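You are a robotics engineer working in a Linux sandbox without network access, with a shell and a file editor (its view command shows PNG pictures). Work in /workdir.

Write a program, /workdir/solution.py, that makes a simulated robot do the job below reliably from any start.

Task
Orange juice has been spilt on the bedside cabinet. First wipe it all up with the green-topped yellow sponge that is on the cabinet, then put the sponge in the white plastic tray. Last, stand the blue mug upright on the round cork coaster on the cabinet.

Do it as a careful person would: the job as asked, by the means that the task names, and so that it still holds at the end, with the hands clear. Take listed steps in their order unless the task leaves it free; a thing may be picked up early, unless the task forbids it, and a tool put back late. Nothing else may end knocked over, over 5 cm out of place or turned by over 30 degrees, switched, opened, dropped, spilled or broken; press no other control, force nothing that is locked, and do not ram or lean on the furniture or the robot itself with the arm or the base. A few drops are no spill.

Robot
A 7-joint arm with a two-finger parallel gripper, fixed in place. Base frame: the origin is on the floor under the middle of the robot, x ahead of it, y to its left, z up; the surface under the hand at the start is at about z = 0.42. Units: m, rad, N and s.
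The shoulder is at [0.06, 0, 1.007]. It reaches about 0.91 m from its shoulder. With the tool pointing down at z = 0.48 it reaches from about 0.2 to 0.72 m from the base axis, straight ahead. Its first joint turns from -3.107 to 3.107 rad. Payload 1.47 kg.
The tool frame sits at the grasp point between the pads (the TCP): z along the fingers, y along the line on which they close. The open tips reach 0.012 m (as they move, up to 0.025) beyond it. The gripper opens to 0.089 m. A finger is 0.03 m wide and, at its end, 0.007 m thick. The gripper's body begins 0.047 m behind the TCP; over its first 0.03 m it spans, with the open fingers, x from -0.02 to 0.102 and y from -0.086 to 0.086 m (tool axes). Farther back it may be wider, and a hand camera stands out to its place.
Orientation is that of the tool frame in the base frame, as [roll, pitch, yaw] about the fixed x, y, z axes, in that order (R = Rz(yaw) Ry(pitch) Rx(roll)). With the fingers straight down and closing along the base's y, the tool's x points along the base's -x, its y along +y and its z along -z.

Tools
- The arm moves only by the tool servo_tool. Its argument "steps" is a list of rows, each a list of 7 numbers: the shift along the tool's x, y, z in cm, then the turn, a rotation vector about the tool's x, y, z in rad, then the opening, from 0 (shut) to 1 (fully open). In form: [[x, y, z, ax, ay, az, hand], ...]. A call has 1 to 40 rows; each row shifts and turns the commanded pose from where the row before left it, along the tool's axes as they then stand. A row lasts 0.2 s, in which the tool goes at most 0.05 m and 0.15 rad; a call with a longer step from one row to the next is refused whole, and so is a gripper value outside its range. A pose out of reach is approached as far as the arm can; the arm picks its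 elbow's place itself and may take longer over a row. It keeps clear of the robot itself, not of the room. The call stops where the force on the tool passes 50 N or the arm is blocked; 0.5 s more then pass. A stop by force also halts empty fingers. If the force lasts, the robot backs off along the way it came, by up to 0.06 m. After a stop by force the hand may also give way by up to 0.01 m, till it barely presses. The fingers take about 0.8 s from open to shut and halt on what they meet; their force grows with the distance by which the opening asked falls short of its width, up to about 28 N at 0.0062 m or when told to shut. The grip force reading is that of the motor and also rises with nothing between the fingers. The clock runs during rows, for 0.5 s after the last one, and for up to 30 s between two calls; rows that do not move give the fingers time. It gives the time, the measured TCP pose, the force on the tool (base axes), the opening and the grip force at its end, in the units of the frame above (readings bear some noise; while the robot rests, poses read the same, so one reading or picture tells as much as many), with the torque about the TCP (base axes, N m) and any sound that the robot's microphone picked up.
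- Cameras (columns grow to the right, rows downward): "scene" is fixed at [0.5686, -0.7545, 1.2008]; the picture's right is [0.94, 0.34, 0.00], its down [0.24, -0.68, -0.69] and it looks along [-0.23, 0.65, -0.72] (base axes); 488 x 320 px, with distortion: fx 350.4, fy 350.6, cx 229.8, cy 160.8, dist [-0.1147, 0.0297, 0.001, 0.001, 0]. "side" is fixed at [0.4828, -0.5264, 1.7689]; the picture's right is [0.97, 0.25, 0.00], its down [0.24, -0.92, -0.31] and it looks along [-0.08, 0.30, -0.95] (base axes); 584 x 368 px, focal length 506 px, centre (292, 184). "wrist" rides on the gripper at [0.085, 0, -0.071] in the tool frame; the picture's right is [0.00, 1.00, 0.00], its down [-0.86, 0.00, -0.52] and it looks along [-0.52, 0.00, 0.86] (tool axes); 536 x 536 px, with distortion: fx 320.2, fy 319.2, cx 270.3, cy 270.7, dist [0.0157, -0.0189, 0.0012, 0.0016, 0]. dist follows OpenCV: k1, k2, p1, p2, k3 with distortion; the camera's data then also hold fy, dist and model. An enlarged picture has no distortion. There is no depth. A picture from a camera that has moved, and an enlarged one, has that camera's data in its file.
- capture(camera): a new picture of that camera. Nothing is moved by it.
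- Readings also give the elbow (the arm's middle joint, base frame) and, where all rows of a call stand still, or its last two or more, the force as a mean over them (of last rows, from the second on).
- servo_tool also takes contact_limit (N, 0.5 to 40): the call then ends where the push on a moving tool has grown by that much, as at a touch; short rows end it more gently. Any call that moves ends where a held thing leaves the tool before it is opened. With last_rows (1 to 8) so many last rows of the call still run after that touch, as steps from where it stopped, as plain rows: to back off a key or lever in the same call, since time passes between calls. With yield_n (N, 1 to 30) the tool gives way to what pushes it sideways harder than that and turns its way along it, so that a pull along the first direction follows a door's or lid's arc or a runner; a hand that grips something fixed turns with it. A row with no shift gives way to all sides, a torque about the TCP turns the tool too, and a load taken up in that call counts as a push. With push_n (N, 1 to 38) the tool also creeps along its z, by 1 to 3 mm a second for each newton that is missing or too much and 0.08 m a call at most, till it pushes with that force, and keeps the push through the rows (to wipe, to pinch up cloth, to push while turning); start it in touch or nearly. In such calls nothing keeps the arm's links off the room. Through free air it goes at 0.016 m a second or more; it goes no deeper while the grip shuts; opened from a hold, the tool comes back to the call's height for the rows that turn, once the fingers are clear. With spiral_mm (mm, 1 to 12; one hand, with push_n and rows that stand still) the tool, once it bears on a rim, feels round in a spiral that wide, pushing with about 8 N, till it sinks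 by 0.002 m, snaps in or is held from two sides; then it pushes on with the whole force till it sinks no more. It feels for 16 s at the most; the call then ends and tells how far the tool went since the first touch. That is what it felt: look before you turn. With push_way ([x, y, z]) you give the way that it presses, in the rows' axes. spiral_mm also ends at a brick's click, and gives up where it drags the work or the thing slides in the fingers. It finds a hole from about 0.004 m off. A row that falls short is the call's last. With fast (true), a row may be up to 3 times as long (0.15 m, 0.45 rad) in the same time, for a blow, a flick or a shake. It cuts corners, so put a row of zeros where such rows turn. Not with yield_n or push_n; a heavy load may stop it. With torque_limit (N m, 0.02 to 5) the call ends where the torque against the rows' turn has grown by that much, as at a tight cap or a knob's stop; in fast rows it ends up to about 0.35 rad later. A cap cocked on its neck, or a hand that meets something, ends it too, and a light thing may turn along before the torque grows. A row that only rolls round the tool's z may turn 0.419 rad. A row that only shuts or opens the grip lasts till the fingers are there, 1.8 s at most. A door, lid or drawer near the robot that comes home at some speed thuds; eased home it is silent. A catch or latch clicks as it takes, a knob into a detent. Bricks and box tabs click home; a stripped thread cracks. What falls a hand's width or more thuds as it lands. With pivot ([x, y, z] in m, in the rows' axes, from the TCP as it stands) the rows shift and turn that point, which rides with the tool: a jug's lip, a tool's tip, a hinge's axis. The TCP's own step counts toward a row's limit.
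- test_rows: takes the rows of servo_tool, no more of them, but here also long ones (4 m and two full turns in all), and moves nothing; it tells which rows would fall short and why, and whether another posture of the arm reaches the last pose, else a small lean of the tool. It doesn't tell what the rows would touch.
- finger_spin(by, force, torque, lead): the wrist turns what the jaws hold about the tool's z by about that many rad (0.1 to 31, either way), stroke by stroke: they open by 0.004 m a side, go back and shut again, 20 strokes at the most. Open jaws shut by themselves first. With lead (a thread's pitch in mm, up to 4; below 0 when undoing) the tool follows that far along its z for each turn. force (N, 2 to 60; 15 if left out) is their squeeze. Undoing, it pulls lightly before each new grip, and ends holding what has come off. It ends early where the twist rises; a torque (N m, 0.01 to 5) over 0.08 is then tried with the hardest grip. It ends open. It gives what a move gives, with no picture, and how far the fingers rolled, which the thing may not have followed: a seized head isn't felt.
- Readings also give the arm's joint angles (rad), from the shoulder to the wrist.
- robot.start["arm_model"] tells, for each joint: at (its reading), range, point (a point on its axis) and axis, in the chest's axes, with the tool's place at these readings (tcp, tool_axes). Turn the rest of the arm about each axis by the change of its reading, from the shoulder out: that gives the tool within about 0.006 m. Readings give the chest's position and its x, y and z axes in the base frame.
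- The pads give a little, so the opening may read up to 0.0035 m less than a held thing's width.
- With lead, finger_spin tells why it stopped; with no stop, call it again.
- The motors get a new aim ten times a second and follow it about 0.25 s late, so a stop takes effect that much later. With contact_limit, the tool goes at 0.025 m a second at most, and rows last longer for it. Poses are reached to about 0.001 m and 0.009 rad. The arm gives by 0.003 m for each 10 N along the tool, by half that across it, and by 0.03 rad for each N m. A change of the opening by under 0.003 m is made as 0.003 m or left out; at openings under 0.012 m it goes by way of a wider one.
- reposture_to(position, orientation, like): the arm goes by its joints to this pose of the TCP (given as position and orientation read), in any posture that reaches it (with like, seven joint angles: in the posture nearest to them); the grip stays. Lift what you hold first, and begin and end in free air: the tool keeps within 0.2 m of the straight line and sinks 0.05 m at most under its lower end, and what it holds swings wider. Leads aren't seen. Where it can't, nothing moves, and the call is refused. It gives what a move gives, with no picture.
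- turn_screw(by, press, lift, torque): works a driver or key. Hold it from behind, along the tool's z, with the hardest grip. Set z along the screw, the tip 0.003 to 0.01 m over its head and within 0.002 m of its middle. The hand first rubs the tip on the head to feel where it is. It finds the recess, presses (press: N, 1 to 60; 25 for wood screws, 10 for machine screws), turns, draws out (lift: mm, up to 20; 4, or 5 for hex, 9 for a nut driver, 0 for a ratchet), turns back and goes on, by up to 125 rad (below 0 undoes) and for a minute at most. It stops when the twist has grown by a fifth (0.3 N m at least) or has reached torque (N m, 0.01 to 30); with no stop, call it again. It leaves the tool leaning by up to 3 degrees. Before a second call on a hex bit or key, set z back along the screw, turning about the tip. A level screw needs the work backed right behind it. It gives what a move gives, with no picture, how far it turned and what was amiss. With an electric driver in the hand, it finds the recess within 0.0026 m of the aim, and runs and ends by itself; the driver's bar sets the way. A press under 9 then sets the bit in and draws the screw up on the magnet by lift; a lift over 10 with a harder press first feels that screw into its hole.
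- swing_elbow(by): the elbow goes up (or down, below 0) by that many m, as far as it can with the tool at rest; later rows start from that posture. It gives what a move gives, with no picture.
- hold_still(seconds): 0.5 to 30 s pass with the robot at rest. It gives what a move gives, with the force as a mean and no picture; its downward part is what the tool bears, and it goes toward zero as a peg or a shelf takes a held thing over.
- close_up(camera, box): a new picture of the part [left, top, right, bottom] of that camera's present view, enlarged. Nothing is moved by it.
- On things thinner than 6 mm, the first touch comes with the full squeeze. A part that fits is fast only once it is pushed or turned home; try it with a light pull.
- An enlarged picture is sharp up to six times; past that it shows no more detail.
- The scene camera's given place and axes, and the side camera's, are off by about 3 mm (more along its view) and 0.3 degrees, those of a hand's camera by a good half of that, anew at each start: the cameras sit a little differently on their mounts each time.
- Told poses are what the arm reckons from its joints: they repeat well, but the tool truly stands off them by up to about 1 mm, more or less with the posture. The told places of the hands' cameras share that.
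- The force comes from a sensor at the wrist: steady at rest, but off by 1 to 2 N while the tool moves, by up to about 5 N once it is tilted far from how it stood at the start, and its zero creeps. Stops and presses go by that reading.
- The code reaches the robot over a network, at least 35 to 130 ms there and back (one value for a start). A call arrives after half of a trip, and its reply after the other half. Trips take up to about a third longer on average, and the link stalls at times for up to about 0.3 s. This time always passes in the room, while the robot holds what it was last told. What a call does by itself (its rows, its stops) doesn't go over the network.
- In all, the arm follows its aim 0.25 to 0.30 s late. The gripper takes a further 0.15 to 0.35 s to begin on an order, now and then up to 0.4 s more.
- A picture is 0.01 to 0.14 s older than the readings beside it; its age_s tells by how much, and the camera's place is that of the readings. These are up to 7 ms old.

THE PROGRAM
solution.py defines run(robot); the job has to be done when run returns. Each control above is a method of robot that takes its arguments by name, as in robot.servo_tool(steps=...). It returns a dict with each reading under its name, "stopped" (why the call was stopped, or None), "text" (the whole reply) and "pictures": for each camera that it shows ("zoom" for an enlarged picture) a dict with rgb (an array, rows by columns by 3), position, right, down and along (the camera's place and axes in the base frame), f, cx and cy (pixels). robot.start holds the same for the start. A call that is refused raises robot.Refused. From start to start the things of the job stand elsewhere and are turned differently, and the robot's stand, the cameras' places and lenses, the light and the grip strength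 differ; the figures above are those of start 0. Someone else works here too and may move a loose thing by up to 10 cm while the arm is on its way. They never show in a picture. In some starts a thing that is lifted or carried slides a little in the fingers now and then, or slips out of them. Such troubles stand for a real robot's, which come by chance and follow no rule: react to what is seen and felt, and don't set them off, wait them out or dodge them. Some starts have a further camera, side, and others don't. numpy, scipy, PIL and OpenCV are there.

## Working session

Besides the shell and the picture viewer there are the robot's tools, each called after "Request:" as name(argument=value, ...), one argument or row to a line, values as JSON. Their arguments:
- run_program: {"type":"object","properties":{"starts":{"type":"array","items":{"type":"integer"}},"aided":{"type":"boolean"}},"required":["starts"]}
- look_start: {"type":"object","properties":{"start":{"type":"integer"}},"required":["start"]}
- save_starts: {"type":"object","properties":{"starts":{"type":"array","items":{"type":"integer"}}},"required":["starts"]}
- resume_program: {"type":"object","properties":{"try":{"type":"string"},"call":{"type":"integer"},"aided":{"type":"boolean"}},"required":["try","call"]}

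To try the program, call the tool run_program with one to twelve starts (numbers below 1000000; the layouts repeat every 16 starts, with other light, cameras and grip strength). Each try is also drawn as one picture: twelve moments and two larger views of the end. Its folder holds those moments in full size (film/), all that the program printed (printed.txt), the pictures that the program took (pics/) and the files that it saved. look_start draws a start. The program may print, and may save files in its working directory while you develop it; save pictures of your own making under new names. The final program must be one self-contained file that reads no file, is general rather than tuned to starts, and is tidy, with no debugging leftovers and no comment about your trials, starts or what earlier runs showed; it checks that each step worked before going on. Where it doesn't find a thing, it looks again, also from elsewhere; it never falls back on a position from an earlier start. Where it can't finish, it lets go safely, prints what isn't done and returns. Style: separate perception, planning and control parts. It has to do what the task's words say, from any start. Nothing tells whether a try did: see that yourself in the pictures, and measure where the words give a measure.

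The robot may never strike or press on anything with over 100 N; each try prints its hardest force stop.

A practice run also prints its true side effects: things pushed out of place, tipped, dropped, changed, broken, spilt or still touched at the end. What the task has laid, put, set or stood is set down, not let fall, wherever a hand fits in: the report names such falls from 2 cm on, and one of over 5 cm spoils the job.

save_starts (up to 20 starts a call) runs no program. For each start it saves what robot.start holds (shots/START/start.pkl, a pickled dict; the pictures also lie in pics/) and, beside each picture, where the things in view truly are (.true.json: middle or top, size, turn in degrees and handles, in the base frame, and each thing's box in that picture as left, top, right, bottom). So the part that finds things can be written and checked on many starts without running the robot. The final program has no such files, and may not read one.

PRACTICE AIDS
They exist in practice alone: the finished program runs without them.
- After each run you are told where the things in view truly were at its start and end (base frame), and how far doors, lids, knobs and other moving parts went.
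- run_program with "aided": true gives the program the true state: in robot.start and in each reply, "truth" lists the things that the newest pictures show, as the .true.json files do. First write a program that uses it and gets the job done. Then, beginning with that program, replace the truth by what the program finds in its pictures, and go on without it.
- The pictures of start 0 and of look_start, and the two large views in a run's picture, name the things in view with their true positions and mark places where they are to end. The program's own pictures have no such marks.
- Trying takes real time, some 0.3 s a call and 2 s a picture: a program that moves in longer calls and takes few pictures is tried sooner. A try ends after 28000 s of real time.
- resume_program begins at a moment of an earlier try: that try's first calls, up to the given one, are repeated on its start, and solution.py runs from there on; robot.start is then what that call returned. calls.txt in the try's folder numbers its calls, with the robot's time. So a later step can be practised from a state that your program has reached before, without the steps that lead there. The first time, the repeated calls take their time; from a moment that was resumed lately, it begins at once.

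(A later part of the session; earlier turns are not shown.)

```bash
cd /workdir && wc -l src/*.py && cat dev/build.sh && cat src/a_head.py
```

```text
  189 src/a_head.py
  288 src/b_percept.py
  262 src/c_plan.py
  135 src/d_control.py
  294 src/e_job.py
 1168 total
cd /workdir; cat src/[a-e]_*.py > dev/core.py; cat dev/core.py "$@" > solution.py
"""Wipe up the juice with the sponge, put the sponge in the tray, stand the mug on the coaster.

The file has five parts: models, perception, planning, control and the job itself.
Lengths are in m, angles in rad.  Places are given in the cabinet's frame: the origin lies
under the middle of its top, x points to the wall, y along the wall to the bed, z up from the floor.
"""
import itertools
import math
from contextlib import suppress
from dataclasses import astuple, dataclass, replace
from functools import cached_property, lru_cache

import cv2
import numpy as np
from scipy import ndimage, optimize
from scipy.spatial.transform import Rotation

# ======================================================================================
# Models: the sizes of things, frames and poses
# ======================================================================================

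TOP_Z = 0.42
CABINET_SIZE = (0.39, 0.74)
TRAY_SIZE, TRAY_HEIGHT, TRAY_WALL, TRAY_FLOOR = (0.303, 0.255), 0.06, 0.028, 0.008
SPONGE_SIZE = (0.09, 0.06, 0.032)
COASTER_RADIUS, COASTER_HEIGHT = 0.05, 0.006
MUG_RADIUS, MUG_HEIGHT = 0.039, 0.095
FULL_OPENING = 0.0887


class Setback(Exception):
    """Something did not go as planned; the step has to be begun afresh."""


def wrap(angle):
    return (angle + math.pi) % (2 * math.pi) - math.pi


def unit(angle):
    return np.array([math.cos(angle), math.sin(angle)])


def about_z(angle):
    c, s = math.cos(angle), math.sin(angle)
    return np.array([[c, -s, 0.0], [s, c, 0.0], [0.0, 0.0, 1.0]])


@dataclass(frozen=True)
class Place:
    """Where a thing is and how it is turned, seen from above; it also serves as a frame."""
    x: float = 0.0
    y: float = 0.0
    yaw: float = 0.0

    @property
    def xy(self):
        return np.array([self.x, self.y])

    def outward(self, points):
        """Points of this frame, in the frame around it."""
        return np.asarray(points, float) @ about_z(self.yaw).T + (self.x, self.y, 0.0)

    def inward(self, points):
        """Points of the frame around it, in this frame."""
        return (np.asarray(points, float) - (self.x, self.y, 0.0)) @ about_z(self.yaw)

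    def compose(self, other):
        x, y, _ = self.outward((other.x, other.y, 0.0))
        return Place(x, y, self.yaw + other.yaw)

    def distance(self, other):
        return math.hypot(self.x - other.x, self.y - other.y)


@dataclass(frozen=True)
class Pose:
    """A pose of the tool in the cabinet's frame or, as a hold, in the frame of the thing that it holds.

    heading is where the camera's side of the hand points.  With lean and roll at 0 the fingers point
    straight down.  With lean above 0 the wrist tilts away from the camera's side; roll tilts it sideways.
    """
    x: float
    y: float
    z: float
    heading: float
    lean: float = 0.0
    roll: float = 0.0

    @classmethod
    def of(cls, position, rotation):
        roll, pitch, heading = Rotation.from_matrix(rotation).as_euler("xyz")
        return cls(*position, heading, -pitch, wrap(roll - math.pi))

    @property
    def position(self):
        return np.array([self.x, self.y, self.z])

    @cached_property
    def rotation(self):
        return Rotation.from_euler("xyz", (math.pi + self.roll, -self.lean, self.heading)).as_matrix()

    def at(self, z):
        return replace(self, z=z)

    def shifted(self, dx=0.0, dy=0.0, dz=0.0):
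        return replace(self, x=self.x + dx, y=self.y + dy, z=self.z + dz)

    def outward(self, points):
        """Points of the tool's frame, in the frame around it."""
        return np.asarray(points, float) @ self.rotation.T + self.position

    def inward(self, points):
        """Points of the frame around it, in the tool's frame."""
        return (np.asarray(points, float) - self.position) @ self.rotation

    def on(self, place, floor):
        """Where this hold on a thing puts the tool when the thing stands at the place, on a floor of that height."""
        x, y, z = place.outward(self.position)
        return replace(self, x=x, y=y, z=z + floor, heading=self.heading + place.yaw)


def block(low, high, spacing=0.012):
    """Points all over the faces of a box."""
    axes = [np.linspace(a, b, max(2, math.ceil(abs(b - a) / spacing) + 1)) for a, b in zip(low, high)]
    points = np.stack(np.meshgrid(*axes, indexing="ij"), -1)
    inner = np.zeros(points.shape[:3], bool)
    inner[1:-1, 1:-1, 1:-1] = True
    return points[~inner]


def rings(radius, heights, count=24):
    angles = np.arange(count) * 2 * math.pi / count
    return np.array([(*(radius * unit(a)), z) for z in heights for a in angles])


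def finger_shape(opening, side):
    """Points on one finger with its knuckle, in the tool's frame."""
    ahead = 0.013 * (1 - (opening / FULL_OPENING) ** 2.5)
    profile = [(0.012, 0.007, 0.015), (0.0, 0.011, 0.015), (-0.015, 0.014, 0.015), (-0.03, 0.02, 0.015),
               (-0.045, 0.028, 0.012), (-0.062, 0.042, 0.008), (-0.075, 0.042, 0.008)]
    return np.array([(x, side * (opening / 2 + y), z + ahead)
                     for z, thickness, half in profile for x in (-half, 0.0, half) for y in (0.0, thickness)])


PALM_SHAPE = block((-0.022, -0.05, -0.13), (0.022, 0.05, -0.047), 0.02)
HAND_BODY = np.vstack([PALM_SHAPE,
                       block((-0.057, -0.018, -0.125), (-0.03, 0.018, -0.083), 0.02),
                       block((0.068, -0.017, -0.095), (0.102, 0.017, -0.052), 0.017),
                       rings(0.041, np.arange(-0.13, -0.31, -0.025), 12)])


@lru_cache(maxsize=16)
def hand_shape(opening):
    return np.vstack([HAND_BODY, finger_shape(opening, -1), finger_shape(opening, 1)])


# A mug that stands at the origin with its handle along x.
MUG_BODY = rings(MUG_RADIUS, np.linspace(0.0, MUG_HEIGHT, 6))
MUG_HANDLE = np.array([(0.046, 0, 0.075), (0.054, 0, 0.078), (0.062, 0, 0.076), (0.069, 0, 0.069),
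                       (0.072, 0, 0.058), (0.070, 0, 0.046), (0.063, 0, 0.035), (0.053, 0, 0.027)])
HANDLE_SHAPE = np.vstack([MUG_HANDLE + (0.005, y, 0.0) for y in (-0.007, 0.007)])
MUG_SHAPE = np.vstack([MUG_BODY, HANDLE_SHAPE])
SPONGE_SHAPE = block((-SPONGE_SIZE[0] / 2, -SPONGE_SIZE[1] / 2 - 0.002, 0.0),
                     (SPONGE_SIZE[0] / 2, SPONGE_SIZE[1] / 2 + 0.002, SPONGE_SIZE[2]), 0.016)
TRAY_SHAPE = block((-TRAY_SIZE[0] / 2, -TRAY_SIZE[1] / 2, 0.0),
                   (TRAY_SIZE[0] / 2, TRAY_SIZE[1] / 2, TRAY_HEIGHT), 0.05)
COASTER_SHAPE = rings(COASTER_RADIUS, (0.0, COASTER_HEIGHT))


@dataclass(frozen=True, eq=False)
class Thing:
    """A thing to carry."""
    name: str
    shape: np.ndarray
    bulges: np.ndarray  # the points that take up other room as it is turned
    width: float  # the opening of the fingers that hold it
    touch: float  # the force that tells that it has come down, in N
    sag: float  # how far it may hang below where it is thought to


SPONGE = Thing("sponge", SPONGE_SHAPE, SPONGE_SHAPE, 0.046, 2.0, 0.03)
MUG = Thing("mug", MUG_SHAPE, HANDLE_SHAPE, 2 * MUG_RADIUS, 3.0, 0.012)


def standing(shape, place, z=TOP_Z, scale=1.0):
    """The points of a shape that stands at a place, on a surface of height z."""
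    return place.outward(shape * scale) + (0.0, 0.0, z)
```

```bash
cd /workdir && cat src/b_percept.py
```

```text
# ======================================================================================
# Perception: from pictures to places
# ======================================================================================

class View:
    """One picture with its camera, referred to a frame that is given in the base frame."""

    def __init__(self, picture, frame):
        self.rgb = np.asarray(picture["rgb"], np.float32)
        self.origin = frame.inward(picture["position"])
        axes = np.array([picture["right"], picture["down"], picture["along"]], float)
        self.axes = axes @ about_z(frame.yaw)
        self.focal = np.array([picture["f"], picture.get("fy", picture["f"])], float)
        self.centre = np.array([picture["cx"], picture["cy"]], float)
        self.dist = np.array(picture.get("dist", np.zeros(5)), float)
        self.clear = np.ones(self.rgb.shape[:2], np.uint8)

    def project(self, points):
        """The pixels of points; those far outside the field of view land outside the picture."""
        local = (np.asarray(points, float) - self.origin) @ self.axes.T
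        depth = np.maximum(local[..., 2], 1e-3)
        x, y = local[..., 0] / depth, local[..., 1] / depth
        r2 = np.minimum(x * x + y * y, 1.6)
        k1, k2, p1, p2, k3 = self.dist
        radial = 1 + r2 * (k1 + r2 * (k2 + r2 * k3))
        x, y = np.clip(x, -3, 3), np.clip(y, -3, 3)
        bent = np.stack([x * radial + 2 * p1 * x * y + p2 * (r2 + 2 * x * x),
                         y * radial + 2 * p2 * x * y + p1 * (r2 + 2 * y * y)], -1)
        return bent * self.focal + self.centre

    def outline(self, points):
        """The mask of the pixels that the convex hull of the points covers."""
        mask = np.zeros(self.clear.shape, np.uint8)
        hull = cv2.convexHull(np.round(self.project(points) * 8).astype(np.int32))
        return cv2.fillConvexPoly(mask, hull, 1, shift=3) > 0

    def hide(self, points):
        self.clear[self.outline(points)] = 0

    def sample(self, points):
        """The colours at a 2-D array of points, and which of the points are in sight."""
        pixels = self.project(points).astype(np.float32)
        rgb = cv2.remap(self.rgb, pixels, None, cv2.INTER_LINEAR, borderMode=cv2.BORDER_REPLICATE)
        return rgb, cv2.remap(self.clear, pixels, None, cv2.INTER_NEAREST) > 0


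class Map:
    """A view redrawn from straight above, true to scale at height z; rows run along x."""

    def __init__(self, view, z, size, cell, middle=Place()):
        self.cell, self.middle = cell, middle
        self.half = np.round(np.array(size) / 2 / cell).astype(int)
        x, y = np.meshgrid(*[np.arange(-n, n + 1) * cell for n in self.half], indexing="ij")
        self.points = middle.outward(np.stack([x, y, np.full_like(x, z)], -1))
        self.rgb, self.seen = view.sample(self.points)

    def place(self, row, column, yaw=0.0):
        x, y = (np.array([row, column]) - self.half) * self.cell
        return self.middle.compose(Place(x, y, yaw))

    def cells(self, xy):
        """The rows and columns of points."""
        local = self.middle.inward(np.column_stack([xy, np.zeros(len(xy))]))[:, :2]
        return tuple((np.round(local / self.cell).astype(int) + self.half).T)

    def smooth(self, layer, sigma):
        return cv2.GaussianBlur(layer.astype(np.float32), (0, 0), sigma / self.cell)


def hues(rgb, grain=4.0):
    """log(red / green) and log(green / blue): colour without brightness."""
    level = np.log(rgb + grain)
    return level[..., 0] - level[..., 1], level[..., 1] - level[..., 2]


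def is_green(rgb):
    red, yellow = hues(rgb, 0.7)
    return (red < -0.27) & (yellow > 0.1)


def is_blue(rgb):
    red, yellow = hues(rgb)
    return (yellow < -0.3) & (red + yellow < -0.55)


def blobs(mask, least=1):
    """The connected parts of a mask that have at least so many cells, largest first."""
    count, labels, stats, _ = cv2.connectedComponentsWithStats(mask.astype(np.uint8))
    order = sorted(range(1, count), key=lambda i: -stats[i, cv2.CC_STAT_AREA])
    return [labels == i for i in order if stats[i, cv2.CC_STAT_AREA] >= least]


def peak(layer):
    return np.unravel_index(np.argmax(layer), layer.shape)


def fit_rectangle(views, z, size, guess, reach, turns, cell, bright):
    """The place near guess where a level rectangle best fits straight edges, and its score (0 to 1).

    It is tried at the given turns (in degrees).  With bright, only edges that are brighter on the inner side count.
    """
    best = (guess, 0.0)
    half = np.round(np.array(size) / 2 / cell).astype(int)
    steps = int(round(reach / cell))
    for turn in turns:
        score = 0.0
        for view in views:
            top = Map(view, z, np.array(size) + 2 * reach + 8 * cell, cell, replace(guess, yaw=guess.yaw + math.radians(turn)))
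            level = top.smooth(np.log(top.rgb.min(-1) + 8.0), 0.7 * cell)
            usable = ndimage.binary_erosion(top.seen, iterations=2)
            for axis in (0, 1):
                step = (np.roll(level, -1, axis) - np.roll(level, 1, axis)) * usable
                step = ndimage.uniform_filter1d(step, int(0.04 / cell) | 1, axis=1 - axis)
                for side in (-1, 1):
                    edge = np.tanh(np.maximum(-side * step, 0) / 0.3 if bright else np.abs(step) / 0.15)
                    edge = ndimage.uniform_filter1d(edge, 2 * half[1 - axis] + 1, axis=1 - axis)
                    row, column = top.half + side * half * np.eye(2, dtype=int)[axis]
                    score = score + edge[row - steps:row + steps + 1, column - steps:column + steps + 1]
        score /= 4 * len(views)
        index = peak(score)
        if score[index] > best[1]:
            best = (top.place(*(top.half + index - steps)), float(score[index]))
    return best


def fit_circle(top, layer, radius, gap, contrast):
    """Where a circle best parts high values of the layer within it from low ones around it.

    Gives the place, the mean fit (up to 1) of the part in sight and that part's share.
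    """
    total, count, directions = 0.0, 0.0, 48
    for angle in np.arange(directions) * 2 * math.pi / directions:
        shifts = [tuple(-np.round(r * unit(angle) / top.cell).astype(int)) for r in (radius - gap, radius + gap)]
        inner, outer = (np.roll(layer, shift, (0, 1)) for shift in shifts)
        usable = np.roll(top.seen, shifts[0], (0, 1)) & np.roll(top.seen, shifts[1], (0, 1))
        total = total + np.tanh((inner - outer) / contrast) * usable
        count = count + usable
    border = int((radius + gap) / top.cell) + 1
    score = np.zeros_like(layer)
    score[border:-border, border:-border] = top.smooth(total, 0.8 * top.cell)[border:-border, border:-border]
    index = peak(score)
    return top.place(*index), float(total[index] / max(count[index], 1)), float(count[index] / directions)


def on_cabinet(points, margin=0.0):
    return np.all(np.abs(np.asarray(points)[..., :2]) < np.array(CABINET_SIZE) / 2 + margin, -1)


def find_tray(views, guess=None):
    """The tray's place by its white rim, near guess or anywhere within the arm's reach."""
    z = TOP_Z + TRAY_HEIGHT
    if guess is None:
        guess, _ = fit_rectangle(views, z, TRAY_SIZE, Place(0.4, 0.0), 0.55, range(-90, 90, 5), 0.007, True)
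    else:
        guess, _ = fit_rectangle(views, z, TRAY_SIZE, guess, 0.12, range(-30, 31, 5), 0.005, True)
    tray, score = fit_rectangle(views, z, TRAY_SIZE, guess, 0.02, range(-4, 5), 0.003, True)
    return tray if score > 0.35 else None


def find_cabinet(views, guess):
    """The cabinet's place by the edges of its top."""
    guess, _ = fit_rectangle(views, TOP_Z, CABINET_SIZE, guess, 0.1, range(-8, 9), 0.004, False)
    cabinet, score = fit_rectangle(views, TOP_Z, CABINET_SIZE, guess, 0.01, np.arange(-1.5, 1.6, 0.5), 0.002, False)
    return cabinet if score > 0.25 else None


def find_sponge(view, floor=TOP_Z):
    """The place of the sponge, lying wholly in sight on a surface of the given height; yaw is along it."""
    top = Map(view, floor + SPONGE_SIZE[2] - 0.0035, np.add(CABINET_SIZE, 0.06), 0.0015)
    green = ndimage.binary_opening(ndimage.binary_fill_holes(is_green(top.smooth(top.rgb, 0.001)) & top.seen), iterations=2)
    for blob in blobs(green, 0.6 * SPONGE_SIZE[0] * SPONGE_SIZE[1] / top.cell ** 2):
        (row, column), sides, angle = cv2.minAreaRect(np.argwhere(blob).astype(np.float32))
        error = np.sort(sides)[::-1] * top.cell - SPONGE_SIZE[:2]
        if np.all(error > -0.008) and np.all(error < 0.014):
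            return top.place(row, column, math.radians(angle + (90 if sides[1] > sides[0] else 0)))
    return None


def find_coaster(view, least_share=0.7):
    """The coaster's place by its round edge, of which at least that share has to be in sight."""
    coaster = Place()
    for size, cell in ((np.add(CABINET_SIZE, 0.04), 0.002), ((0.125, 0.125), 0.0008)):
        top = Map(view, TOP_Z + COASTER_HEIGHT - 0.001, size, cell, coaster)
        rgb = top.smooth(top.rgb, 0.0012)
        top.seen &= ~ndimage.binary_dilation(is_blue(rgb), iterations=round(0.002 / cell))
        if not top.seen.any():
            return None
        orange = (rgb[..., 0] - rgb[..., 2]) / (np.median(rgb[top.seen, 0]) + 10.0)
        coaster, quality, share = fit_circle(top, orange, COASTER_RADIUS, 0.003, 0.2)
    return coaster if quality > 0.6 and share > least_share else None


def find_juice(view, known=None):
    """The points of the cabinet's top that are orange with juice, and a map of what was in sight and well lit.

    Specks count only near a puddle or near the known wet points.
    """
    top = Map(view, TOP_Z, CABINET_SIZE, 0.002)
    top.seen &= on_cabinet(top.points, -0.004)
    if top.seen.sum() < 500:
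        return np.empty((0, 2)), top
    red, green, blue = np.moveaxis(top.smooth(top.rgb, 0.0015), -1, 0)
    scale = np.median(red[top.seen]) + 10.0
    orange, reddish = [(layer - np.median(layer[top.seen])) / scale for layer in (red - blue, red - green)]
    wet = top.seen & (orange > 0.19) & (reddish > 0.08) & (reddish > 0.2 * orange) & (green > blue)
    puddles = sum(blobs(wet & (orange > 0.3), 0.0002 / top.cell ** 2), np.zeros_like(wet))
    if known is not None:
        puddles[top.cells(known)] = True
    near = ndimage.distance_transform_edt(~puddles) * top.cell < 0.05 if puddles.any() else puddles
    wet = sum(blobs(wet & near, 3), np.zeros_like(wet))
    top.seen &= red > 0.55 * scale
    return top.points[ndimage.binary_fill_holes(wet), :2], top


def spot_mug(view):
    """The rough place of the mug, by its blue."""
    top = Map(view, TOP_Z + 0.55 * MUG_HEIGHT, np.add(CABINET_SIZE, 0.1), 0.002)
    blue = is_blue(top.smooth(top.rgb, 0.0015)) & top.seen
    parts = blobs(ndimage.binary_closing(blue, iterations=3), 0.0001 / top.cell ** 2)
    return top.place(*np.argwhere(parts[0]).mean(0)) if parts else None


def find_rim(view, near, floor=TOP_Z):
    """The place of the upright mug by the edge between its white lip and its blue side."""
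    for size, cell, gap, radii in ((0.25, 0.0008, 0.002, (0.0385, 0.04)), (0.1, 0.0004, 0.0016, (0.0375, 0.0385, 0.0395, 0.0405))):
        top = Map(view, floor + MUG_HEIGHT - 0.001, (size, size), cell, replace(near, yaw=0.0))
        level = np.log(top.rgb + 8.0)
        whiteness = top.smooth(1.5 * level[..., 0] - 0.5 * level[..., 2], 0.0006)
        near, quality, share = max((fit_circle(top, whiteness, radius, gap, 0.3) for radius in radii), key=lambda fit: fit[1] * fit[2])
    return near if quality > 0.5 and share > 0.6 else None


def find_handle(view, mug, floor=TOP_Z):
    """Which way the handle points, from the blue that shows outside the mug's body."""
    body = view.outline(standing(MUG_BODY, mug, floor, (1.06, 1.06, 1.0)))
    angles = np.radians(np.arange(0, 360, 2))
    points = np.array([standing(MUG_HANDLE, replace(mug, yaw=angle), floor) for angle in angles])
    rgb, seen = view.sample(points)
    pixels = view.project(points).astype(np.float32)
    seen &= cv2.remap(body.astype(np.uint8), pixels, None, cv2.INTER_NEAREST) == 0
    votes = ndimage.gaussian_filter1d((is_blue(rgb) & seen).sum(1).astype(float), 2.5, mode="wrap")
    return wrap(float(angles[np.argmax(votes)])) if votes.max() > 1.0 else None


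def find_mug(view, floor=TOP_Z):
    """The place of the upright mug; yaw is where its handle points."""
    rough = spot_mug(view)
    mug = rough and find_rim(view, rough, floor)
    handle = mug and find_handle(view, mug, floor)
    return None if handle is None else replace(mug, yaw=handle)


def measure_hold(view, pose, hold):
    """How the mug, taken with that hold, now sits in the hand, by the edges of its lip and foot; None if they are not seen.

    It can slide between the fingers, and tilt about the line on which they close.
    """
    level = np.log(view.rgb + 8.0)
    whiteness = 2 * level[..., 0] - level[..., 2]
    lip = hold.inward(rings(MUG_RADIUS - 0.0008, (MUG_HEIGHT - 0.001,), 48))
    foot = hold.inward([(*(MUG_RADIUS * unit(hold.heading - angle)), 0.003) for angle in np.linspace(-1.1, 1.1, 20)])

    def fits(slides, gap):
        ahead, aside, drop, tilt = slides.T[..., None]
        layer, contrasts = cv2.GaussianBlur(whiteness, (0, 0), gap / 2), []
        for edge in (lip, foot):
            x = np.cos(tilt) * edge[:, 0] + np.sin(tilt) * edge[:, 2] + ahead
            z = np.cos(tilt) * edge[:, 2] - np.sin(tilt) * edge[:, 0] + drop
            pixels = view.project(pose.outward(np.stack([x, edge[:, 1] + aside, z], -1)))
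            tangent = np.gradient(pixels, axis=1)
            normal = tangent[..., ::-1] * (1, -1) / np.linalg.norm(tangent, axis=-1, keepdims=True)
            light, dark = (cv2.remap(layer, (pixels + side * gap * normal).astype(np.float32), None, cv2.INTER_LINEAR,
                                     borderMode=cv2.BORDER_REPLICATE) for side in (1, -1))
            contrasts.append(np.tanh(np.maximum(light - dark, 0) / 0.8))
        return np.hstack(contrasts).mean(1) - 2.0 * slides[:, 3] ** 2 - 2.0 * np.abs(slides[:, 0])

    wide = (np.arange(-0.021, 0.022, 0.0015), (-0.0015, 0.0, 0.0015), np.arange(-0.012, 0.05, 0.0015), np.arange(-0.27, 0.28, 0.03))
    fine = np.linspace(-0.003, 0.003, 9)
    best = np.zeros(4)
    for gap, steps in ((5.0, wide), (3.0, (fine, fine[::2], fine, 13 * fine))):
        slides = best + np.array(list(itertools.product(*steps)))
        quality = np.concatenate([fits(part, gap) for part in np.array_split(slides, 8)])
        best = slides[np.argmax(quality)]
    if quality.max() < 0.3:
        return None
    ahead, _, drop, tilt = best
    rotation = hold.rotation @ Rotation.from_rotvec((0.0, -tilt, 0.0)).as_matrix()
    return Pose.of(hold.position - rotation @ (ahead, 0.0, drop), rotation)
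```

```bash
cd /workdir && cat src/c_plan.py
```

```text
# ======================================================================================
# Planning: holds, strokes and routes that keep clear of the room
# ======================================================================================

FAR = 3.0
# Obstacles are boxes, each from its low corner to its high one.
FURNITURE = np.array([
    [(0.201, -FAR, 0.0), (FAR, FAR, FAR)],  # wall
    [(0.185, -0.14, 0.49), (FAR, 0.105, 0.605)],  # switch panel
    [(0.186, 0.335, 0.0), (FAR, FAR, FAR)],  # headboard, which bulges in three steps
    [(0.174, 0.335, 0.56), (FAR, FAR, FAR)],
    [(0.165, 0.335, 0.63), (FAR, FAR, FAR)],
    [(-FAR, 0.412, 0.0), (FAR, FAR, 0.667)],  # bed
    [(-FAR, -FAR, 0.0), (-0.203, -0.2, 0.662)],  # sofa
    [(0.0, -0.36, 0.0), (0.19, -0.2, 0.5)],  # telephone
])
MOUNTING_PLATE = np.array([[(-0.17, -0.22, 0.68), (0.17, 0.22, 0.76)]])  # in the base frame, with the margin that the arm keeps
MUG_BOX = np.array([[(-0.04, -0.04, 0.0), (0.078, 0.04, TOP_Z + MUG_HEIGHT)]])

SHOULDER = (0.06, 0.0, 1.007)
ARM_LENGTH, WRIST_BEHIND, WRIST_ASIDE = 0.64, 0.247, 0.076
TWIST_LIMIT, SWIVEL_LIMIT = 2.9, 0.4
# The wrist's housing about the tool's axis, with room for it to swivel either way.
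WRIST_SHAPE = np.vstack([(rings(0.045, (-0.078, -0.01, 0.055), 8) + (WRIST_ASIDE, 0.0, 0.0))
                         @ Rotation.from_rotvec((0.0, swivel, 0.0)).as_matrix() for swivel in (-SWIVEL_LIMIT, SWIVEL_LIMIT)])

SPONGE_HOLD_HEIGHT, SPONGE_HOLD_OPENING = 0.035, 0.042
LANE_SPACING, STROKE_OVERRUN = 0.02, 0.025
TURNS = np.radians(np.arange(0, 360, 5))
NO_ROOM = 3.0


def tray_walls():
    x, y, z = TRAY_SIZE[0] / 2, TRAY_SIZE[1] / 2, TOP_Z + TRAY_HEIGHT
    return np.array([[(-x, -y, 0), (TRAY_WALL - x, y, z)], [(x - TRAY_WALL, -y, 0), (x, y, z)],
                     [(-x, -y, 0), (x, TRAY_WALL - y, z)], [(-x, y - TRAY_WALL, 0), (x, y, z)]])


TRAY_WALLS = tray_walls()


def box_distance(points, boxes):
    """The least distance from the points to the boxes; below 0 inside one."""
    outside = np.maximum(boxes[:, :1] - points, points - boxes[:, 1:])
    return float((np.linalg.norm(np.maximum(outside, 0), axis=-1) + np.minimum(outside.max(-1), 0)).min())


def crowding(clearance, wanted=0.025):
    """A cost that is 0 with the wanted clearance, 1 at a touch, and rises steeply past that."""
    return max(0.0, 1 - clearance / wanted) ** 2 + max(0.0, -clearance) * 500


def between(start, goal, stride, turn):
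    """The poses on the straight way from start to goal, the goal included."""
    first, change = np.array(astuple(start)), np.subtract(astuple(goal), astuple(start))
    count = max(1, math.ceil(np.linalg.norm(change[:3]) / stride), math.ceil(np.linalg.norm(change[3:]) / turn))
    return [Pose(*(first + change * (i + 1) / count)) for i in range(count)]


def through(poses, stride, turn):
    """The poses on the way from the first of these poses through all the others."""
    return [pose for start, goal in zip(poses, poses[1:]) for pose in between(start, goal, stride, turn)]


def shifts_up_to(most):
    return [np.zeros(2)] + [most * share * unit(angle) for share in (0.25, 0.5, 0.75, 1.0) for angle in TURNS[::6]]


class Room:
    """The cabinet's surroundings, the arm's reach in them and where things were last seen."""

    def __init__(self, cabinet):
        self.cabinet = cabinet
        self.shoulder = cabinet.inward(SHOULDER)
        self.tray = self.coaster = self.sponge = self.mug = None

    def in_tray(self, place):
        return bool(np.all(np.abs(self.tray.inward((place.x, place.y, 0.0))[:2]) < np.array(TRAY_SIZE) / 2 - TRAY_WALL))

    def floor(self, place):
        """The height of the surface under a thing at this place."""
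        if self.in_tray(place):
            return TOP_Z + TRAY_FLOOR
        on_coaster = self.coaster is not None and place.distance(self.coaster) < COASTER_RADIUS
        return TOP_Z + COASTER_HEIGHT * on_coaster

    def azimuth(self, pose):
        return math.atan2(pose.y - self.shoulder[1], pose.x - self.shoulder[0])

    def twist(self, pose):
        return wrap(pose.heading - self.azimuth(pose))

    def unwound(self, pose):
        """The same pose, with the heading counted so that the wrist is twisted by at most half a turn."""
        return replace(pose, heading=self.azimuth(pose) + self.twist(pose))

    def wrist(self, pose):
        """Where the wrist sits on the tool's axis, and its axes: towards the shoulder, along the tool and sideways."""
        along = pose.rotation[:, 2]
        origin = pose.position - WRIST_BEHIND * along
        back = self.shoulder - origin - (self.shoulder - origin) @ along * along
        back /= np.linalg.norm(back)
        return origin, np.array([back, along, np.cross(along, back)])

    def reaches(self, pose):
        origin, axes = self.wrist(pose)
        return np.linalg.norm(origin + WRIST_ASIDE * axes[0] - self.shoulder) < ARM_LENGTH and abs(self.twist(pose)) < TWIST_LIMIT

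    def gap(self, points):
        """How far the points are from the nearest obstacle."""
        gaps = [box_distance(points, FURNITURE), box_distance(self.cabinet.outward(points), MOUNTING_PLATE)]
        gaps += [box_distance(place.inward(points), boxes) for place, boxes in ((self.tray, TRAY_WALLS), (self.mug, MUG_BOX)) if place]
        return min(gaps)

    def clearance(self, pose, shape):
        """How far the wrist and a shape that rides on the tool are from the nearest obstacle."""
        origin, axes = self.wrist(pose)
        return self.gap(np.vstack([pose.outward(shape), origin + WRIST_SHAPE @ axes]))

    def cost(self, pose, shape):
        """How awkward a pose is; from NO_ROOM on it is out of the question."""
        if not self.reaches(pose):
            return 1000.0
        return crowding(self.clearance(pose, shape)) + 0.5 * max(0.0, abs(self.twist(pose)) - 2.6)

    def eased(self, pose, shape, most):
        """The pose, shifted sideways by no more than most to gain clearance and be in reach."""
        return pose.shifted(*min(shifts_up_to(most), key=lambda shift: self.cost(pose.shifted(*shift), shape)
                                 + 0.05 * math.hypot(*shift) / most))


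def plan_route(room, start, goal, shape, height):
    """Waypoints up to at least that height and on to open air near the goal, and from there to the goal.

    The hand turns in the open, along the middle of the cabinet.
    """
    goal = room.unwound(goal)
    z = max(start.z, goal.z, height)
    up, over = (room.eased(pose.at(z), shape, 0.04) if z > pose.z + 0.005 else pose for pose in (start, goal))
    options = [([up], [over, goal])] if abs(goal.heading - start.heading) < 0.3 and abs(goal.y - start.y) < 0.12 else []
    for x, limit in itertools.product((0.0, -0.04, 0.04), (0.26, 0.2, 0.1)):
        first, last = (replace(pose, x=x, y=float(np.clip(pose.y, -limit, limit))) for pose in (up, over))
        options.append(([up, first, last], [over, goal]))

    def cost(option):
        poses = through([start, *option[0], *option[1]], 0.025, 0.2)
        return np.mean(sorted(crowding(room.clearance(pose, shape), 0.04) for pose in poses)[-4:]) + 0.002 * len(poses)

    return min(options, key=cost)


def plan_view(room, target, z, ahead, shape, like):
    """A pose at height z from which the hand's camera has the target so far ahead of the fingers."""
    options = [room.unwound(Pose(*(np.asarray(target) - ahead * unit(like.heading + turn)), z, like.heading + turn, lean))
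               for turn in TURNS[::6] for lean in (0.0, -0.25, 0.25)]
    best = min(options, key=lambda pose: room.cost(pose, shape) + abs(pose.lean) + 0.03 * abs(pose.heading - like.heading))
    return room.eased(best, shape, 0.08)


def plan_sponge_hold(room, sponge, wet):
    """A hold across the sponge's width that also suits wiping the wet points, and the opening to go in with."""
    corners = [] if wet is None else list(itertools.product(*zip(wet.min(0), wet.max(0))))
    closed, options = hand_shape(SPONGE_HOLD_OPENING), []
    for lean in (0.0, -0.15, 0.15, -0.3, 0.3, -0.4):
        wiping = min(max((room.cost(Pose(x, y, TOP_Z + SPONGE_HOLD_HEIGHT, turn, lean), closed) for x, y in corners), default=0.0)
                     for turn in TURNS[::9])
        for opening, turn, roll, aside in itertools.product((FULL_OPENING, 0.08, 0.072), (0.0, math.pi),
                                                            (0.0, -0.12, 0.12, -0.24, 0.24), (0.0, -0.004, 0.004)):
            hold = Pose(0.0, aside, SPONGE_HOLD_HEIGHT, turn, lean, roll)
            pose, slack = hold.on(sponge, room.floor(sponge)), (opening - SPONGE_SIZE[1]) / 2 - abs(aside)
            taking = room.cost(pose, hand_shape(opening))
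            cost = taking + min(wiping, 2.0) + crowding(slack, 0.012) + abs(lean) + 2 * abs(roll) + 0.01 * abs(room.twist(pose))
            options.append((cost, taking, hold, opening))
    _, taking, hold, opening = min(options, key=lambda option: option[0])
    if taking > NO_ROOM:
        raise Setback("there is no room to take the sponge")
    return hold, opening


def plan_strokes(room, wet, hold, shape, like):
    """The corners of a zigzag of overlapping strokes that takes the sponge lengthwise over all the wet points."""

    def allowed(place):
        pose, sole = hold.on(place, TOP_Z), standing(SPONGE_SHAPE, place)[:, :2]
        if room.coaster is not None and np.linalg.norm(sole - room.coaster.xy, axis=1).min() < COASTER_RADIUS + 0.008:
            return False
        return on_cabinet(place.xy, -0.02) and room.reaches(pose) and room.clearance(pose, shape) > 0.01

    def lay_out(yaw):
        axes = np.array([unit(yaw), unit(yaw + math.pi / 2)])
        along, across = axes @ wet.T
        corners, cover = [], np.zeros(len(wet))
        for lane in np.linspace(across.min(), across.max(), math.ceil(np.ptp(across) / LANE_SPACING) + 1):
            under = np.abs(across - lane) < 0.025
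            if not under.any():
                continue
            stops = np.arange(along[under].min() - STROKE_OVERRUN, along[under].max() + STROKE_OVERRUN + 0.005, 0.006)
            places = [Place(*((stop, lane) @ axes), yaw) for stop in stops]
            free = blobs(np.array([[allowed(place) for place in places]]), 4)
            if free:
                first, last = np.flatnonzero(free[0])[[0, -1]]
                corners += [places[first], places[last]][::-1 if len(corners) % 4 else 1]
                cover += under * np.clip(np.minimum(along - stops[first], stops[last] - along) / 0.04 + 1, 0, 1)
        poses = [room.unwound(hold.on(place, TOP_Z)) for place in corners]
        if not poses:
            return -math.inf, poses
        joins = min(room.clearance(pose, shape) for pose in through(poses, 0.02, 0.1))
        return np.minimum(cover, 1).mean() + 0.1 * np.minimum(cover, 2).mean() - 0.02 * crowding(joins) - 0.002 * abs(poses[0].heading - like.heading), poses

    poses = max((lay_out(yaw) for yaw in TURNS[::9]), key=lambda option: option[0])[1]
    if not poses:
        raise Setback("there is no room to wipe")
    return poses


def plan_mug_spot(room, coaster):
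    """Where the mug is to stand: on the coaster's middle, or as near to it as the furniture allows."""
    spots = [Place(*(coaster.xy + shift)) for shift in shifts_up_to(0.006)]
    return min(spots, key=lambda spot: crowding(room.gap(standing(MUG_BODY, spot)), 0.012) + 10 * spot.distance(coaster))


def plan_landing(room, spot, hold, shape, like, turns=TURNS):
    """The pose at which to set a held thing of that shape down at the spot, and its cost."""
    options = []
    for turn in turns:
        place = replace(spot, yaw=like.heading - hold.heading + turn)
        pose = room.unwound(hold.on(place, room.floor(place)))
        cost = room.cost(pose, hand_shape(FULL_OPENING)) + crowding(room.gap(standing(shape, place, room.floor(place))))
        options.append((pose, cost + 0.005 * abs(pose.heading - like.heading)))
    return min(options, key=lambda option: option[1])


def plan_free_spot(room, hold, like):
    """A bare and roomy place on the cabinet where the mug can be set down and taken anew."""
    spots = [Place(x, y) for x in np.arange(-0.12, 0.11, 0.03) for y in np.arange(-0.3, 0.31, 0.03)]
    spots = [spot for spot in spots if not room.in_tray(spot) and room.gap(standing(MUG_BODY, spot)) > 0.05
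             and (room.coaster is None or spot.distance(room.coaster) > COASTER_RADIUS + MUG_RADIUS + 0.015)]
    if not spots:
        raise Setback("there is no free place for the mug")
    return min(spots, key=lambda spot: plan_landing(room, spot, hold, HANDLE_SHAPE, like, TURNS[::6])[1]
               + np.mean([min(room.cost(hold.on(replace(spot, yaw=turn), TOP_Z), hand_shape(FULL_OPENING)), 1.0) for turn in TURNS[::9]]))


def plan_mug_hold(room, mug, spot):
    """A hold round the mug's body, clear of its handle, with which it can best be taken and stood at the spot."""
    shape, options = hand_shape(FULL_OPENING), []
    handle_costs = np.array([crowding(room.gap(standing(HANDLE_SHAPE, replace(spot, yaw=turn)))) for turn in TURNS])
    for lean in np.arange(-4, 7) * 0.1:
        height = 0.06 + 0.025 * abs(lean)
        hand_costs = np.array([room.cost(Pose(spot.x, spot.y, room.floor(spot) + height, turn, lean), shape) for turn in TURNS])
        for steps, turn in enumerate(TURNS):
            if abs(math.sin(turn)) < 0.78:
                hold = Pose(0.0, 0.0, height, wrap(turn), lean)
                taking = room.cost(hold.on(mug, room.floor(mug)), shape)
                landing = min((hand_costs + np.roll(handle_costs, steps)).min(), NO_ROOM)
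                options.append((taking + landing + 0.5 * lean ** 2 + 0.3 * math.sin(turn) ** 4, taking, hold))
    _, taking, hold = min(options, key=lambda option: option[0])
    if taking > NO_ROOM:
        raise Setback("there is no room to take the mug")
    return hold
```

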